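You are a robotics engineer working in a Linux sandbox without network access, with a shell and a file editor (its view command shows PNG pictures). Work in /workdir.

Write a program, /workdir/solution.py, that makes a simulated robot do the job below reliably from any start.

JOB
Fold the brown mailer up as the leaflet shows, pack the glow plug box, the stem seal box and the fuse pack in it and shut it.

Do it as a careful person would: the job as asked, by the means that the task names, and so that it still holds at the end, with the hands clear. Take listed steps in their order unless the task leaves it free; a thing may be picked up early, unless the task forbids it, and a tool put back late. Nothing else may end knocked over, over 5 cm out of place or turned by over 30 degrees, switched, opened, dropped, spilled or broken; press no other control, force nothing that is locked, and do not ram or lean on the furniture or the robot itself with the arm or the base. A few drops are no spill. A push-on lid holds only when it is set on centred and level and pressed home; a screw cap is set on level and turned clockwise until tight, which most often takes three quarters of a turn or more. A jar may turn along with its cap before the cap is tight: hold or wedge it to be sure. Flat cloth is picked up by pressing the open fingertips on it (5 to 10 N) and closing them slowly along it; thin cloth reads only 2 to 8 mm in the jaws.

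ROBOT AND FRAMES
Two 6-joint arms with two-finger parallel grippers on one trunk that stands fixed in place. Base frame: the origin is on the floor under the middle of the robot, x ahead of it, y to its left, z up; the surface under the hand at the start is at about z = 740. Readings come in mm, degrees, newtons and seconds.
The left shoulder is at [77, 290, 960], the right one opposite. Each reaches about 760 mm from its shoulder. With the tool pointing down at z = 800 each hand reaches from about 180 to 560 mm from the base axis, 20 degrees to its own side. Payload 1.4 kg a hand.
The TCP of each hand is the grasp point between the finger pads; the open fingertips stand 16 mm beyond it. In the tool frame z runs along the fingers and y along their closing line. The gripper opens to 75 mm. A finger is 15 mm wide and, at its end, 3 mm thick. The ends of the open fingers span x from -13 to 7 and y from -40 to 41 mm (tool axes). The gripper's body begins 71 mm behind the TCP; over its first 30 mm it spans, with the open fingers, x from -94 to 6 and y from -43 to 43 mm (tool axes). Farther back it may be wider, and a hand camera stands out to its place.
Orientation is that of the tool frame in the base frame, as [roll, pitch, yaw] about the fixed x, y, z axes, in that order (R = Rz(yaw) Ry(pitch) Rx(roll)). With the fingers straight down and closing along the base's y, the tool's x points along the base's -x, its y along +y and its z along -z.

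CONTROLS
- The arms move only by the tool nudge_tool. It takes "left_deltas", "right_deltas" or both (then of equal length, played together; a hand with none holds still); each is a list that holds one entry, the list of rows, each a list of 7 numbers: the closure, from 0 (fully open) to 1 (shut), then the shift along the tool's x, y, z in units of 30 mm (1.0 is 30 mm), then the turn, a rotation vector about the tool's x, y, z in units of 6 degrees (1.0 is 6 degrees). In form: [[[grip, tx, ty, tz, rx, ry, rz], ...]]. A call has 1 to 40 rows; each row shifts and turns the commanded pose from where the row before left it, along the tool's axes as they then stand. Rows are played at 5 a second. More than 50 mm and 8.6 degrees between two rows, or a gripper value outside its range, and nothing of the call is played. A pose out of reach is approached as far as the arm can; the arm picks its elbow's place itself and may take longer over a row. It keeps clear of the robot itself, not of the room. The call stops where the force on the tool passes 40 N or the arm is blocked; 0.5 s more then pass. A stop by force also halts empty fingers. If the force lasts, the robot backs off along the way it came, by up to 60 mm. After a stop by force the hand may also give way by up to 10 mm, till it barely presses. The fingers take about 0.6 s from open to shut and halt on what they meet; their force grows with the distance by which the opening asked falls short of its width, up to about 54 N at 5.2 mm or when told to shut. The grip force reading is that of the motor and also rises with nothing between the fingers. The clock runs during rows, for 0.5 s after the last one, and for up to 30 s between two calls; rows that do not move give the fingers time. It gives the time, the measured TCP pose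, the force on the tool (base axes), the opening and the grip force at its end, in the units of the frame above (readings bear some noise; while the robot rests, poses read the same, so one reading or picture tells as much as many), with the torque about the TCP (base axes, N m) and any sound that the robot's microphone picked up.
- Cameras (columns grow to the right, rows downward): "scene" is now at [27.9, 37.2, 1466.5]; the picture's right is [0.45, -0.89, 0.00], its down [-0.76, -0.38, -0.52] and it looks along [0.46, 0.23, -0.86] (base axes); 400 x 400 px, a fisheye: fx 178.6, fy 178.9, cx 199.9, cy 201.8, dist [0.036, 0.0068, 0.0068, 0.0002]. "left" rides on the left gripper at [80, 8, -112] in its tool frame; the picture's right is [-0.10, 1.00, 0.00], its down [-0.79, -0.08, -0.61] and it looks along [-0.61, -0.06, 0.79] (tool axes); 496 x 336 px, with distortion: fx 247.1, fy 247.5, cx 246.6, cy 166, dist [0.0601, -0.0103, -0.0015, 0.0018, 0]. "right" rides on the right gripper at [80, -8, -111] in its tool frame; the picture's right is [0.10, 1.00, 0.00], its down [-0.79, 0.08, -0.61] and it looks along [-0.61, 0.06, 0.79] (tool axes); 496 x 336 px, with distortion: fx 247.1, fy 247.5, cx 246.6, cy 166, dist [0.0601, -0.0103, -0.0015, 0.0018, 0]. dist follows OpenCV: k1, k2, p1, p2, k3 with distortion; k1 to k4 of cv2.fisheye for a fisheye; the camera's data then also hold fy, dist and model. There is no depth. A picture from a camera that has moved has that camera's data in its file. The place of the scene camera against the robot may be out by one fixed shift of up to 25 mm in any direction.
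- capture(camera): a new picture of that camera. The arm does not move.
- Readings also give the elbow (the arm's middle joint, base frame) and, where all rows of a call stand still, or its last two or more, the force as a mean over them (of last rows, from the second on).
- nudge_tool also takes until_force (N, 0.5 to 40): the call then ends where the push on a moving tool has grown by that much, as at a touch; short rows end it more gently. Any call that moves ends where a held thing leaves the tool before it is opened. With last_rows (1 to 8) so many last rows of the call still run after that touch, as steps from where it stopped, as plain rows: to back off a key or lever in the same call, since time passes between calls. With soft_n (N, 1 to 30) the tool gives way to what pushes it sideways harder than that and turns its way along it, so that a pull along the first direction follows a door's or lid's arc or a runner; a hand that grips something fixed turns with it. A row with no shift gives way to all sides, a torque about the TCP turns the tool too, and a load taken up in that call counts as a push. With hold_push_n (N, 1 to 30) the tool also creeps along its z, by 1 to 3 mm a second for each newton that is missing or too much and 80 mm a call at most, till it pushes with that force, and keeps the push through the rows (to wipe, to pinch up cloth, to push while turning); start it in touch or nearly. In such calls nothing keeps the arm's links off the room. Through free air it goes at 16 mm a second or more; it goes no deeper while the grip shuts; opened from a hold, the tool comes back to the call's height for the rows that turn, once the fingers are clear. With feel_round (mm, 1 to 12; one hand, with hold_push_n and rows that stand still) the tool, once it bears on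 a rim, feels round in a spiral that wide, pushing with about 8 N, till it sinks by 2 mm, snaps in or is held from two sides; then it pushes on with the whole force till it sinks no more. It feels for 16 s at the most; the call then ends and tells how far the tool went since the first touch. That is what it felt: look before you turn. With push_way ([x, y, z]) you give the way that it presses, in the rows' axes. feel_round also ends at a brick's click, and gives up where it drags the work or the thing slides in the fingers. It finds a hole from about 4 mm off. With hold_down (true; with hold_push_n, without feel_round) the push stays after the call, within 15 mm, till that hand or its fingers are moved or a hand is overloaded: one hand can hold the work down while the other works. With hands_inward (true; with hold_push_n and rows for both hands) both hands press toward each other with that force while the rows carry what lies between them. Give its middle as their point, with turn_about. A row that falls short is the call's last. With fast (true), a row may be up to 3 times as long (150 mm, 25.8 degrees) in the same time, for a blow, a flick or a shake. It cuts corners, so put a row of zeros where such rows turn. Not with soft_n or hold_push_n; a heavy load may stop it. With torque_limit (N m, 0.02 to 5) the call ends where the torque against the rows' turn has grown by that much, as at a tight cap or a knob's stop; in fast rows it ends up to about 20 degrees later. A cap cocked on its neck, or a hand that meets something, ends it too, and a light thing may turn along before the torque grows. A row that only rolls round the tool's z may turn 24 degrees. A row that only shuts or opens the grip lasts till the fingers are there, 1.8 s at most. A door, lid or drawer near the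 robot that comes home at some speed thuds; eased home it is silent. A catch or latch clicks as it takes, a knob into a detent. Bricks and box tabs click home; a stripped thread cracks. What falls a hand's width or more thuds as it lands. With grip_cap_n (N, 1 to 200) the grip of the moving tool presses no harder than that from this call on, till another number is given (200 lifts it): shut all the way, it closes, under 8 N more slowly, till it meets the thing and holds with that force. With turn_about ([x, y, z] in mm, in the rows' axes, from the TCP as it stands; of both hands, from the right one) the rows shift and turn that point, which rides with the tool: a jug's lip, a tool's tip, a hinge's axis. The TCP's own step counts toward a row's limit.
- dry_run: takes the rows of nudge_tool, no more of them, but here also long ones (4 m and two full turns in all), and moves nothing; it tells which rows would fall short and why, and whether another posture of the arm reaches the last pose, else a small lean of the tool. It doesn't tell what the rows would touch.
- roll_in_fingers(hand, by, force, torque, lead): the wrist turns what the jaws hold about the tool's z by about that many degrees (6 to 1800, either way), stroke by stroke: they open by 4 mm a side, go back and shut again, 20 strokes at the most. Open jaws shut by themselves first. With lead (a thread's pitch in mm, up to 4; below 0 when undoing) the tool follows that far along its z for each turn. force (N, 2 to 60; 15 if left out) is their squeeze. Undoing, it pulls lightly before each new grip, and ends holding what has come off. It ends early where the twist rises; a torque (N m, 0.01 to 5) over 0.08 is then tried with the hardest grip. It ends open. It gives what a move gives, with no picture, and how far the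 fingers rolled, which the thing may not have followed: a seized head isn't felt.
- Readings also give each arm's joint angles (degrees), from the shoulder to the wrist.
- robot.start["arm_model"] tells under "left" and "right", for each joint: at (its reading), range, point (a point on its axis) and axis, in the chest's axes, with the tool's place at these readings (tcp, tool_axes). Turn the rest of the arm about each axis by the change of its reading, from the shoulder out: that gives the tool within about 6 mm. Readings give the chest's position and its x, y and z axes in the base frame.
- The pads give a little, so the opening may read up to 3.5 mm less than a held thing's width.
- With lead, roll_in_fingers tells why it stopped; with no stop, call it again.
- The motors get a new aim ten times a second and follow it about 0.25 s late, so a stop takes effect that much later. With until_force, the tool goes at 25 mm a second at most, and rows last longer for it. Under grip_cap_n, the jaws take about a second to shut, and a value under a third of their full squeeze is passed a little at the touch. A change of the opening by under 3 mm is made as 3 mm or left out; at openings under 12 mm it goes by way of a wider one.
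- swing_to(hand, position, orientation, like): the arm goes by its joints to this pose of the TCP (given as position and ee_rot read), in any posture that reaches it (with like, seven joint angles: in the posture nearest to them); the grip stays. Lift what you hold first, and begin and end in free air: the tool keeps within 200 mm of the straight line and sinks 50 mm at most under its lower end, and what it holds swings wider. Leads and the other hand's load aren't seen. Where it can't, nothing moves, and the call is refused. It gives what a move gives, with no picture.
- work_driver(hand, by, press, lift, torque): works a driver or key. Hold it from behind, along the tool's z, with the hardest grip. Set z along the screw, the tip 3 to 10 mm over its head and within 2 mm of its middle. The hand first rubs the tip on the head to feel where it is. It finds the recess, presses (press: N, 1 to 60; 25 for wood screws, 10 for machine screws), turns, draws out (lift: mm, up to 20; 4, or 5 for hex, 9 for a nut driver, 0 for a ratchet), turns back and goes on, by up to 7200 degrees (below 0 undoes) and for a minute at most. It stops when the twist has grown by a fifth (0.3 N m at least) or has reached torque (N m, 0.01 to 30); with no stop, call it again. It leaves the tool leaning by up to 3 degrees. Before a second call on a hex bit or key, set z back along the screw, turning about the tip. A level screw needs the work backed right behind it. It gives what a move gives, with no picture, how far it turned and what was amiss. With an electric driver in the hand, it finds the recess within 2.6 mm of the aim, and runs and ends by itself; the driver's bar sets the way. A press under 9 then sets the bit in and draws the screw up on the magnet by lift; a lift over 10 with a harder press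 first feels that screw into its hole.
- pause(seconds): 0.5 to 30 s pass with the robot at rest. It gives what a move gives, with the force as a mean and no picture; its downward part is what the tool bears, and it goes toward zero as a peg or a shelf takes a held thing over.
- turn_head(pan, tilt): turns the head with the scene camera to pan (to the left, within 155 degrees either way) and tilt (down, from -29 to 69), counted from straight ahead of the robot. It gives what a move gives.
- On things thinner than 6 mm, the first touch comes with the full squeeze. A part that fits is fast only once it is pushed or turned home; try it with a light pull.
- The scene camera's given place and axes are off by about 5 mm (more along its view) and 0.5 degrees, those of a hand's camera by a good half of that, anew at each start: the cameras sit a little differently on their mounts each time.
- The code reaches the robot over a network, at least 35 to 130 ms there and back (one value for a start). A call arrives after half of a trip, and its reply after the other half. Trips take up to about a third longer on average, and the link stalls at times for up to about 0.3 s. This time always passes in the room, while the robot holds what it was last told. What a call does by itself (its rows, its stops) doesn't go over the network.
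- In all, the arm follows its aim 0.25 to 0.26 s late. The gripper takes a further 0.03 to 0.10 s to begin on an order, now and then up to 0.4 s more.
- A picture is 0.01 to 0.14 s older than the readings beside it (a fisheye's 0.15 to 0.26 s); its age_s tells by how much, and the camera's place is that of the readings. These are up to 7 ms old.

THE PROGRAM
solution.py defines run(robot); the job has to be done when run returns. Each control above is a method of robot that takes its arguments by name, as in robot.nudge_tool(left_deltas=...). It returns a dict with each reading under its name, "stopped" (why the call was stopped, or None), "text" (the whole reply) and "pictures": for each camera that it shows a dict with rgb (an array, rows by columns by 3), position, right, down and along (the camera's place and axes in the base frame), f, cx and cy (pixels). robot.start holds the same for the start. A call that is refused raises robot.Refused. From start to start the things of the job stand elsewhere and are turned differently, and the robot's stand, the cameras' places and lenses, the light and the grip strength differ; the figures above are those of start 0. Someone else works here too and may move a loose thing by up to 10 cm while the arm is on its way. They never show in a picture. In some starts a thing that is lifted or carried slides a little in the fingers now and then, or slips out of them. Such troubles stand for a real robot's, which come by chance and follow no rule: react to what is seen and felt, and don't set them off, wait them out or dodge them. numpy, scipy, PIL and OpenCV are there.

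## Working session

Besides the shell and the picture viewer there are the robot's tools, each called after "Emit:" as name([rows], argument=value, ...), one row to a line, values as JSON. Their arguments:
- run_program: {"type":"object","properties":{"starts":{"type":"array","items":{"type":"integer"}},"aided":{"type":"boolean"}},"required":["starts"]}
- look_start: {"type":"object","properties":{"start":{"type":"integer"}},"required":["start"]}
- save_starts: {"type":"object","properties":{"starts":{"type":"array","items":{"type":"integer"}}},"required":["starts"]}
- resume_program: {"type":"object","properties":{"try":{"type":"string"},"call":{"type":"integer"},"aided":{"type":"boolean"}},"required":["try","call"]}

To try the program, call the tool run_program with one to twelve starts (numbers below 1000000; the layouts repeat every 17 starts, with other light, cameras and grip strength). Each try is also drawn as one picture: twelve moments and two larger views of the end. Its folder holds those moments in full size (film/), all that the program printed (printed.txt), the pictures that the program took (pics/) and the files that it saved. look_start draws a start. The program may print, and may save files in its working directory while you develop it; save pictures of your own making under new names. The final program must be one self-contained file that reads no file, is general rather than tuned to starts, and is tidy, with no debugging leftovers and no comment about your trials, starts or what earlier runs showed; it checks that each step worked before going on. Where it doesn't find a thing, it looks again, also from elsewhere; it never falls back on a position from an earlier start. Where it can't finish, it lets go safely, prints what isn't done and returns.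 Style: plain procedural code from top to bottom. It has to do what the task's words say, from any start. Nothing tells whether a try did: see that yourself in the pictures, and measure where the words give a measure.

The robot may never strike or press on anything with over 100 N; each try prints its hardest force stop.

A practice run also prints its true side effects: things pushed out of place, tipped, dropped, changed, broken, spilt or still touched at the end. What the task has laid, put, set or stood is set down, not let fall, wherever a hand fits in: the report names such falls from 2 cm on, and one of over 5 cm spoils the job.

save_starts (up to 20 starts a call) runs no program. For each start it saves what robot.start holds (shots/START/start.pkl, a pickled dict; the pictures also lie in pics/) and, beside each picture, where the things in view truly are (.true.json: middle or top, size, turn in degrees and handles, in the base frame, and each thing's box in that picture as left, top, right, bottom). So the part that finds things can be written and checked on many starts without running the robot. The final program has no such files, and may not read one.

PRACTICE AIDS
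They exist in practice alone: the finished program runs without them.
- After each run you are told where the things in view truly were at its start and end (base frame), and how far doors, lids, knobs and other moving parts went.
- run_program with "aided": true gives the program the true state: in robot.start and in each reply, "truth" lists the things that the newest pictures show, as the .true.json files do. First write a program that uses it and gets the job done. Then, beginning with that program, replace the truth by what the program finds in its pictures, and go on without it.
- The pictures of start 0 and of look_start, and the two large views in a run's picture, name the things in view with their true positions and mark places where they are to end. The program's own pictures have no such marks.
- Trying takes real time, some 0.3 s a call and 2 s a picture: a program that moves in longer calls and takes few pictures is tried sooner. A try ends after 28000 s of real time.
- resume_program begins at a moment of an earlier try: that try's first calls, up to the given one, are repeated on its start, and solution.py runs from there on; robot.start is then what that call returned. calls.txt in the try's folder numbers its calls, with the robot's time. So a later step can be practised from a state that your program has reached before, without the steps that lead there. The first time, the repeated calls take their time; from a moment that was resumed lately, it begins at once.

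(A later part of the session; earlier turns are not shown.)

View /workdir/tmp/a.png

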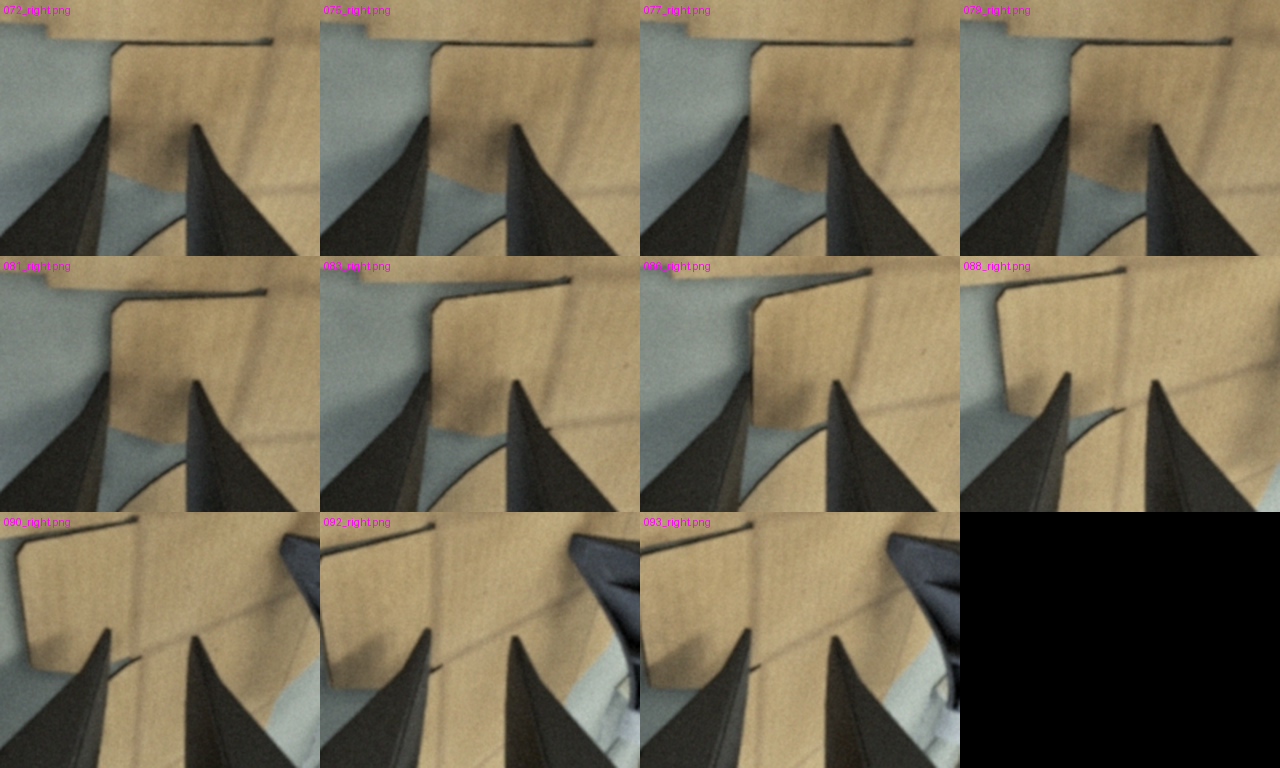

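```bash
cd /workdir && ls . src dev runs | head -120 && cat src/10_base.py
```

```text
.:
dev
pics
runs
shots
solution.py
src
start0
tmp

dev:
S.py
build.py
cam.py
chk.py
exp_peel.py
fit1.py
fit2.py
fit3.py
fit4.py
fitk.py
kin.py
last.sh
lib0.py
lib1.py
mk.sh
mont.py
t.py
vis.py

runs:
002_start1
003_start11
004_start11
005_start11
006_start0
007_start0
008_start0
009_start0
010_start0
011_start0
012_start0
013_start0
014_start8
015_start8
016_start8
017_start8
018_start8
019_start8
020_start8
021_start8
022_start8
023_start8
024_start11
024_start2
024_start8
025_start0
025_start8
026_start0
027_start0
028_start0
029_start0

src:
10_base.py
20_vision.py
30_steps.py
40_walls.py
devhead.py
"""Fold a roll-end mailer, pack three small cartons into it and shut it.

Lengths are in mm, angles in degrees, forces in newtons. The box frame has its origin on the
table under the middle of the mailer's bottom, X to the right, Y toward the lid and Z up.
A side is +1 (right) or -1 (left); it names a hand as well as a half of the mailer.
"""
import cv2
import numpy as np
from scipy.spatial import cKDTree

TABLE = 740.0
HANDS = {-1: "left", 1: "right"}
X, Y, Z = np.eye(3)
TIP = 16.0 * Z
JOINTS = [0, 1, 3, 4, 5, 6]
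STIFFNESS = np.array([380.0, 400.0, 400.0, 15.0, 14.0, 10.0])
SAG = np.array([0.0, 0.3, 0.3, 1.6, 0.3, 0.0])
EASY_POSTURE = np.array([10.0, 20.0, 90.0, 50.0, 90.0, 0.0])

# What is known so far: readings, commands, the calibration, the mailer's place and its folds.
now = {}


class GiveUp(Exception):
    """A step cannot be finished."""


# ---------------------------------------------------------------- geometry

def vec(*values):
    return np.array(values, float)


def unit(v):
    return np.asarray(v, float) / np.linalg.norm(v)


def sin(degrees):
    return np.sin(np.radians(degrees))


def cos(degrees):
    return np.cos(np.radians(degrees))


def rot(turn):
    """Rotation matrix of a rotation vector in degrees."""
    return cv2.Rodrigues(np.radians(np.asarray(turn, float)))[0]


def turn_of(matrix):
    """Rotation vector of a rotation matrix, in degrees."""
    return np.degrees(cv2.Rodrigues(np.ascontiguousarray(matrix))[0].ravel())


def aim(pointing, slant):
    """Tool axes from where the fingers point and where their slanted side faces."""
    z = unit(pointing)
    y = unit(np.cross(slant, z))
    return np.column_stack([np.cross(y, z), y, z])


def box_frame():
    x, y, yaw = now["box"]
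    return vec(x, y, TABLE), rot(yaw * Z)


def to_box(point):
    origin, axes = box_frame()
    return (point - origin) @ axes


# ---------------------------------------------------------------- the arms

def arm_chain(side, angles):
    """TCP, tool axes, joint axes and joint points of an arm at these joint angles."""
    model = now["arm_model"][HANDS[side]]
    turned, shift, axes, points = np.eye(3), now["chest"], [], []
    for angle, j in zip(angles, JOINTS):
        axis, point = unit(model["axis"][j]), vec(*model["point"][j])
        axes.append(turned @ axis)
        points.append(turned @ point + shift)
        step = rot(axis * (angle - model["at"][j]))
        shift, turned = turned @ (point - step @ point) + shift, turned @ step
    tool = turned @ np.array(model["tool_axes"]).T
    return turned @ model["tcp"] + shift, tool, np.array(axes), np.array(points)


def arm_angles(side, place, tool, angles=EASY_POSTURE):
    """Joint angles that bring the TCP to a pose."""
    for _ in range(60):
        tcp, axes_now, axes, points = arm_chain(side, angles)
        miss = np.r_[place - tcp, 200 * np.radians(turn_of(tool @ axes_now.T))]
        if np.linalg.norm(miss) < 0.5:
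            break
        slope = np.vstack([np.cross(axes, tcp - points).T, 200 * axes.T])
        step = np.linalg.solve(slope.T @ slope + 25 * np.eye(6), slope.T @ miss)
        angles = angles + np.degrees(step) * min(1, 0.4 / np.abs(step).max())
    return angles


def arm_errors(side, calibration):
    """An arm's share of the calibration: joint offsets, joint gains, camera mount, shoulder shift."""
    return np.split(calibration[:21] if side < 0 else calibration[21:42], [6, 12, 18])


def arm_shift(side, angles, calibration):
    """The rigid motion (turn, shift) from where the hand is read to where it truly is."""
    offsets, gains, _, shift = arm_errors(side, calibration)
    tcp, tool, axes, points = arm_chain(side, angles)
    lever = np.cross(axes, points - tcp - tool @ vec(-20, 0, -110))[:, 2] / 300
    errors = offsets + gains * (angles - EASY_POSTURE) / 60 + SAG * lever
    turned = np.eye(3)
    for axis, point, error in zip(axes, points, errors):
        step = rot(axis * error)
        shift, turned = turned @ (point - step @ point) + shift, turned @ step
    return turned, shift


def read_pose(side, reading):
    """TCP, tool axes and joint angles as a reading gives them."""
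    hand = HANDS[side]
    roll, pitch, yaw = reading[hand + "_ee_rot"]
    tool = rot(yaw * Z) @ rot(pitch * Y) @ rot(roll * X)
    return vec(*reading[hand + "_position"]), tool, vec(*reading[hand + "_joint angles"])[JOINTS]


def tip_of(side, offset=(0, 0, 0)):
    """Where the middle of the fingertips (or a point beside it) now is, in the box frame."""
    tcp, tool, angles = read_pose(side, now["reading"])
    turned, shift = arm_shift(side, angles, now["calibration"])
    return to_box(turned @ (tcp + tool @ (TIP + offset)) + shift)


def opening_of(side):
    return now["reading"][HANDS[side] + "_opening"]


def command_for(side, tip, tool, push, angles):
    """The command that truly brings the fingertips to a pose and lets them push with a force."""
    wanted = tip - tool @ TIP
    place, axes_read = wanted, tool
    for _ in range(2):
        angles = arm_angles(side, place, axes_read, angles)
        turned, shift = arm_shift(side, angles, now["calibration"])
        place, axes_read = (wanted - shift) @ turned, turned.T @ tool
    _, _, axes, points = arm_chain(side, angles)
    give = np.cross(axes, tip - points) @ push / 1000 / STIFFNESS
    return place + give @ np.cross(axes, place - points), rot(np.degrees(give @ axes)) @ axes_read, angles


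def take_stock(side):
    """Go on from where a hand is, as at the start or after a call that ended early."""
    tcp, tool, angles = read_pose(side, now["reading"])
    turned, shift = arm_shift(side, angles, now["calibration"])
    opening = now["goal"][side][2] if side in now["goal"] else opening_of(side)
    now["command"][side] = tcp, tool, angles
    now["goal"][side] = turned @ (tcp + tool @ TIP) + shift, turned @ tool, opening, np.zeros(3)


def pose(tip, tool, opening, push=(0, 0, 0)):
    """A waypoint from fingertip place, tool axes, opening and push, all in the box frame."""
    origin, axes = box_frame()
    return origin + axes @ vec(*tip), axes @ tool, opening, axes @ vec(*push)


def shifted(side, by, opening=None):
    """The hand's last waypoint, shifted along the box's axes and without a push."""
    tip, tool, last_opening, _ = now["goal"][side]
    return tip + box_frame()[1] @ vec(*by), tool, last_opening if opening is None else opening, np.zeros(3)


def between(a, b, share):
    tool = a[1] @ rot(share * turn_of(a[1].T @ b[1]))
    return a[0] + share * (b[0] - a[0]), tool, b[2], a[3] + share * (b[3] - a[3])


def move(paths, step=30.0, turn=7.0, rest=0, **options):
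    """Play waypoints for one hand or both, in step with each other. Tells whether all was played."""
    paths = {side: [now["goal"][side]] + (path if isinstance(path, list) else [path])
             for side, path in paths.items()}
    goals = {side: [] for side in paths}
    for leg in range(1, max(map(len, paths.values()))):
        ends = {side: (path[min(leg, len(path)) - 1], path[min(leg, len(path) - 1)]) for side, path in paths.items()}
        count = max(max(np.linalg.norm(b[0] - a[0]) / step, np.linalg.norm(turn_of(a[1].T @ b[1])) / turn,
                        np.linalg.norm(b[3] - a[3]) / 6, 1) for a, b in ends.values())
        count = int(np.ceil(count - 1e-6))
        for side, (a, b) in ends.items():
            goals[side] += [between(a, b, (i + 1) / count) for i in range(count)]
    rows = {side: [] for side in paths}
    while goals[side]:
        batch = {side: goals[side].pop(0) for side in paths}
        starts = {side: now["command"][side] for side in paths}
        for side, (tip, tool, opening, push) in batch.items():
            now["command"][side] = command_for(side, tip, tool, push, starts[side][2])
            now["goal"][side] = batch[side]
        spans = {side: (now["command"][side][0] - start[0], turn_of(start[1].T @ now["command"][side][1]))
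                 for side, start in starts.items()}
        parts = int(max(max(np.linalg.norm(s) / 48, np.linalg.norm(t) / 8.4) for s, t in spans.values())) + 1
        for side, (shift, turning) in spans.items():
            grip = float(np.clip(1 - batch[side][2] / 75, 0, 1))
            for part in range(parts):
                axes = starts[side][1] @ rot(turning * part / parts)
                rows[side].append([grip, *(shift @ axes / parts / 30).tolist(), *(turning / parts / 6).tolist()])
    for side in paths:
        rows[side] += [[rows[side][-1][0]] + [0.0] * 6] * rest
    for first in range(0, len(rows[side]), 40):
        deltas = {HANDS[side] + "_deltas": [rows[side][first:first + 40]] for side in paths}
        now["reading"] = now["robot"].nudge_tool(**deltas, **options)
        if now["reading"]["stopped"] or "short by" in now["reading"]["text"]:
            report(paths, True)  #dev
            for side in HANDS if now["reading"]["stopped"] else paths:
                take_stock(side)
            return False
    report(paths)  #dev
    return True


def wait(seconds):
    now["reading"] = now["robot"].pause(seconds=seconds)
```

```bash
cd /workdir && cat src/30_steps.py src/40_walls.py src/devhead.py dev/build.py dev/last.sh
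```

```text
# ---------------------------------------------------------------- getting ready

WORKPLACE = vec(410, -15, -90)


def in_room(tip, tool, opening):
    """A waypoint given in the robot's base frame."""
    return vec(*tip), tool, opening, np.zeros(3)


def parked(side):
    return in_room((230, 480 * side * -1, 960), aim(-Z, (1, -0.6 * side, 0)), 75)


def begin(robot):
    now.update(robot=robot, reading=robot.start, arm_model=robot.start["arm_model"],
               chest=vec(*robot.start["chest position"]), calibration=np.zeros(48), doubt=FIRST_DOUBT,
               box=WORKPLACE.copy(), folds={}, goal={}, command={})
    for side in HANDS:
        take_stock(side)
    now["reading"] = robot.turn_head(pan=0, tilt=60)
    move({side: parked(side) for side in HANDS}, step=45, rest=2)
    view = take_view(0)
    now["box"] = find_blank(view)
    measure([view], {})


def survey():
    """Look at the flat blank with each hand in many postures and calibrate on it."""
    views = [take_view(0)]
    for side in HANDS:
        for tip, pointing, slant in [
            ((330, 220, 120), (0, 0, -1), (1, -0.8, 0)),
            ((480, 190, 80), (0, 0, -1), (0, -1, 0)),
            ((540, 150, 130), (0.4, -0.6, -0.6), (-0.3, -1, 0)),
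            ((430, 170, 100), (0, -0.7, -0.7), (1, 0, 0)),
            ((330, 130, 100), (0.3, -0.7, -0.6), (1, 0.3, 0)),
            ((300, 100, 70), (0, 0, -1), (1, 0, 0)),
            ((350, 20, 90), (0, -0.2, -1), (0.3, -1, 0)),
            ((430, 20, 70), (0.4, -0.1, -1), (1, 0, 0)),
        ]:
            flip = vec(1, -side, 1)
            move({side: in_room(flip * tip + TABLE * Z, aim(flip * pointing, flip * slant), 75)}, step=40, rest=2)
            views.append(take_view(side))
        move({side: parked(side)}, step=45)
    return calibrate(views)


def drag_stroke(target):
    """Press a fingertip of each hand on the blank and slide it to another place and turn."""
    first = now["box"].copy()
    half_turn = rot((target[2] - first[2]) / 2 * Z)
    across = (half_turn.T @ -Y) @ box_frame()[1]
    spots = {side: vec(0, 0, 3) + side * 120 * across for side in HANDS}
    tools = {side: aim((0.1, 0.15 * side, -1), X) for side in HANDS}

    def pressed(side, box, height, push):
        return vec(box[0], box[1], TABLE + height) + rot(box[2] * Z) @ spots[side], tools[side], 0, vec(*push)

    move({side: [pressed(side, first, 60, (0, 0, 0)), pressed(side, first, 10, (0, 0, 0))] for side in HANDS}, step=40)
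    move({side: pressed(side, first, 0, (0, 0, -10)) for side in HANDS}, step=4, rest=1)
    stations = np.linspace(first, target, 6)
    paths = {side: [] for side in HANDS}
    for side in HANDS:
        for a, b in zip(stations, stations[1:]):
            way = unit(pressed(side, b, 0, Z)[0] - pressed(side, a, 0, Z)[0])
            paths[side].append(pressed(side, b, 0, 4.5 * way - 10 * Z))
    move(paths, step=10, rest=1)
    move({side: [pressed(side, target, 0, (0, 0, -3)), pressed(side, target, 60, (0, 0, 0)), parked(side)]
          for side in HANDS}, step=40, rest=2)
    now["box"] = target.copy()
    measure([take_view(0)], {}, (25, 25, 10))


# ---------------------------------------------------------------- front and back wall

def finger(point, toward, tool, opening, push=(0, 0, 0)):
    """A waypoint that puts one finger's tip at a point: the finger that lies toward a direction."""
    across = tool[:, 1] * np.sign(tool[:, 1] @ toward)
    return pose(point - across * opening / 2, tool, opening, push)


def leaning(side, lean, slant=Y):
    """Tool axes for fingers that point down and by so many degrees inward from their own side."""
    return aim((-side * sin(lean), 0, -cos(lean)), slant)


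def peel(side, crease, edge, y, holder):
    """Lift a flat flap by friction on its edge and slip a finger under it. The other hand holds the blank."""
    out, length, opening = side * X, edge - crease, 30
    tool = leaning(side, 10)
    start = side * edge * X + y * Y
    move({side: finger(start + 7 * out + 45 * Z, out, tool, opening), -side: pose(holder[0] + 45 * Z, holder[1], 0)})
    move({side: finger(start + 7 * out + 5 * Z, out, tool, opening), -side: pose(holder[0] + 8 * Z, holder[1], 0)},
         step=15, rest=1)
    move({side: [finger(start + 7 * out - Z, out, tool, opening, -9 * Z)],
          -side: [pose(holder[0] + 3 * Z, holder[1], 0, 3 * out - 17 * Z)]}, step=3, rest=1)
    offset = np.sign(tool[:, 1] @ out) * opening / 2 * Y
    start[2] = tip_of(side, offset)[2]
    move({side: [finger(start + 7 * out, out, tool, opening, -2 * Z), finger(start, out, tool, opening, -10 * out - 2 * Z)]},
         step=2, rest=1)
    touch = tip_of(side, offset)
    note("table", start[2].round(1), "touch", touch - start)  #dev
    take_view(side)  #dev
    hinge = vec(touch[0], y, start[2]) - length * out
    path = []
    for angle, lean, depth, press in [(0, 10, 0, 10), (4, 10, 0, 10), (8, 10, 0, 10), (13, 12, 0, 10), (19, 16, 0, 9),
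                                      (26, 22, 0, 8), (33, 31, 1, 6), (39, 41, 6, 3), (42, 48, 16, 0)]:
        tool, along = leaning(side, lean), out * cos(angle) + Z * sin(angle)
        lift = Z * cos(angle) - out * sin(angle)
        path.append(finger(hinge + length * along + depth * tool[:, 2], out, tool, opening, lift - press * along))
    for p in path:  #dev
        move({side: p}, step=4, turn=4)  #dev
        take_view(side)  #dev


def ear_grip(side, wall, wall_angle, ear_angle, skew, slant, opening, radius=30, outside=0.0, back_off=0.0):
    """A waypoint with the fingers astride an ear, for these angles of the wall and the ear."""
    way = 1 if wall == "back" else -1
    axes, shift = panel_frames({wall: wall_angle, (wall + " ear", side): ear_angle})[wall + " ear", side]
    tool = aim(axes @ (-side * cos(skew), -way * sin(skew), 0), axes @ Y * way * slant)
    return pose(axes @ (side * (99.8 + radius), way * 112, 1.5 - outside) + shift - back_off * tool[:, 2], tool, opening)
import pickle as _pk, glob as _gl, sys as _sys
np.set_printoptions(precision=1, suppress=True, linewidth=220)
DEV = {"log": None, "views": [], "marks": {}, "truth": {}}
SHORT = {"front wall": "F", "back wall": "B", "lid": "lid", "tuck flap": "tuck"}
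for _s in ("left", "right"):
    for _k, _v in {"front ear": "fe", "back ear": "be", "outer wall": "o", "wall top": "t", "inner wall": "i", "lid wing": "w"}.items():
        SHORT[_s + " " + _k] = _s[0].upper() + _v
def note(*a):
    if DEV["log"] is None: DEV["log"] = open("log.txt", "w")
    print(*a, file=DEV["log"], flush=True)
def truth(name, r=None):
    return next((t for t in (r or now["reading"]).get("truth", []) if t["name"] == name), None)
def parts(r=None):
    r = r or now["reading"]; m = truth("brown mailer", r); s = ""
    if m: s = f"box({m['centre'][0]:.0f},{m['centre'][1]:.0f},{m['yaw']:.0f}" + (f" z{m['centre'][2]-741:.0f} t{m['tilt']}" if m["tilt"] or m["centre"][2] > 742 else "") + ") "
    return s + " ".join(f"{SHORT[t['name'][13:]]}={t['now']:.0f}" for t in sorted(r.get("truth", []), key=lambda t: t["name"]) if "now" in t and abs(t["now"]) > 1.5)
def report(paths, bad=False):
    r = now["reading"]; s = f"{r['t']:.0f} {_sys._getframe(2).f_code.co_name[:12]} "
    for side in paths:
        h = HANDS[side]
        s += f"{h[0]}{tip_of(side).round()} e{(tip_of(side) - to_box(now['goal'][side][0])).round()} F{-(r[h + '_contact_force'] @ box_frame()[1]).round()} o{r[h + '_opening']:.0f} "
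    extra = [l for l in r["text"].split("\n") if not l.startswith(("t:", "left_", "right_", "chest", "head", "left joints", "right joints"))]
    note(s, "|", parts(), *extra)
def keep_view(view, reply):
    DEV["views"].append(dict(view, truth=reply.get("truth"), now={k: _pk.loads(_pk.dumps(v)) for k, v in now.items() if k not in ("robot", "reading")}))
    _pk.dump(DEV["views"][-1], open(f"view{len(DEV['views']) - 1:03d}.pkl", "wb"))
def _key(r): return (r["t"], *r["left_position"], *r["right_position"])
def mark(name):
    wait(0.5)
    DEV["marks"][_key(now["reading"])] = _pk.dumps({k: v for k, v in now.items() if k not in ("robot", "reading")})
    _pk.dump(DEV["marks"], open("marks.pkl", "wb"))
    note("=== MARK", name, "t", now["reading"]["t"], parts())
def resumed(robot):
    k = np.array(_key(robot.start))
    M = [(np.abs(np.array(m) - k).sum(), -i, f, m, d) for i, f in enumerate(sorted(_gl.glob("/workdir/runs/*/marks.pkl"))) for m, d in _pk.load(open(f, "rb")).items()]
    best = min(M, key=lambda m: m[:2])
    note("resumed", best[2][14:], round(best[0], 1))
    now.update(_pk.loads(best[4]))
    now["robot"], now["reading"] = robot, robot.start
"""build.py [final] < extra code : concatenates src/ into solution.py"""
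import sys,glob,re
final=len(sys.argv)>1 and sys.argv[1]=='final'
src=[open(f).read() for f in sorted(glob.glob('/workdir/src/[0-9]*.py'))]
if final: text=''.join(l for l in ''.join(src).splitlines(True) if not l.rstrip().endswith('#dev'))
else: text=''.join(src)+'\n'+open('/workdir/src/devhead.py').read()+sys.stdin.read()
compile(text,'solution.py','exec')
open('/workdir/solution.py','w').write(text)
#!/bin/bash
# last.sh [n] : logs of the last run (all its starts)
n=$(ls -d /workdir/runs/*/ | sort -V | tail -1 | xargs basename | cut -d_ -f1)
for d in /workdir/runs/${1:-$n}_*/; do
echo "## $(basename $d)"
cat ${d}log.txt | sed -E -e 's/\.0\b//g; s/\. / /g; s/\.\]/]/g; s/  */ /g; s/\[ /[/g; s/ \]/]/g; s/-0\b/0/g; s/np.float64//g; s/the force on the tool changed by as much as was asked; the commanded pose now lies on the row.s line, as far along as the tool got/TOUCH/'
tail -5 ${d}printed.txt
done
```

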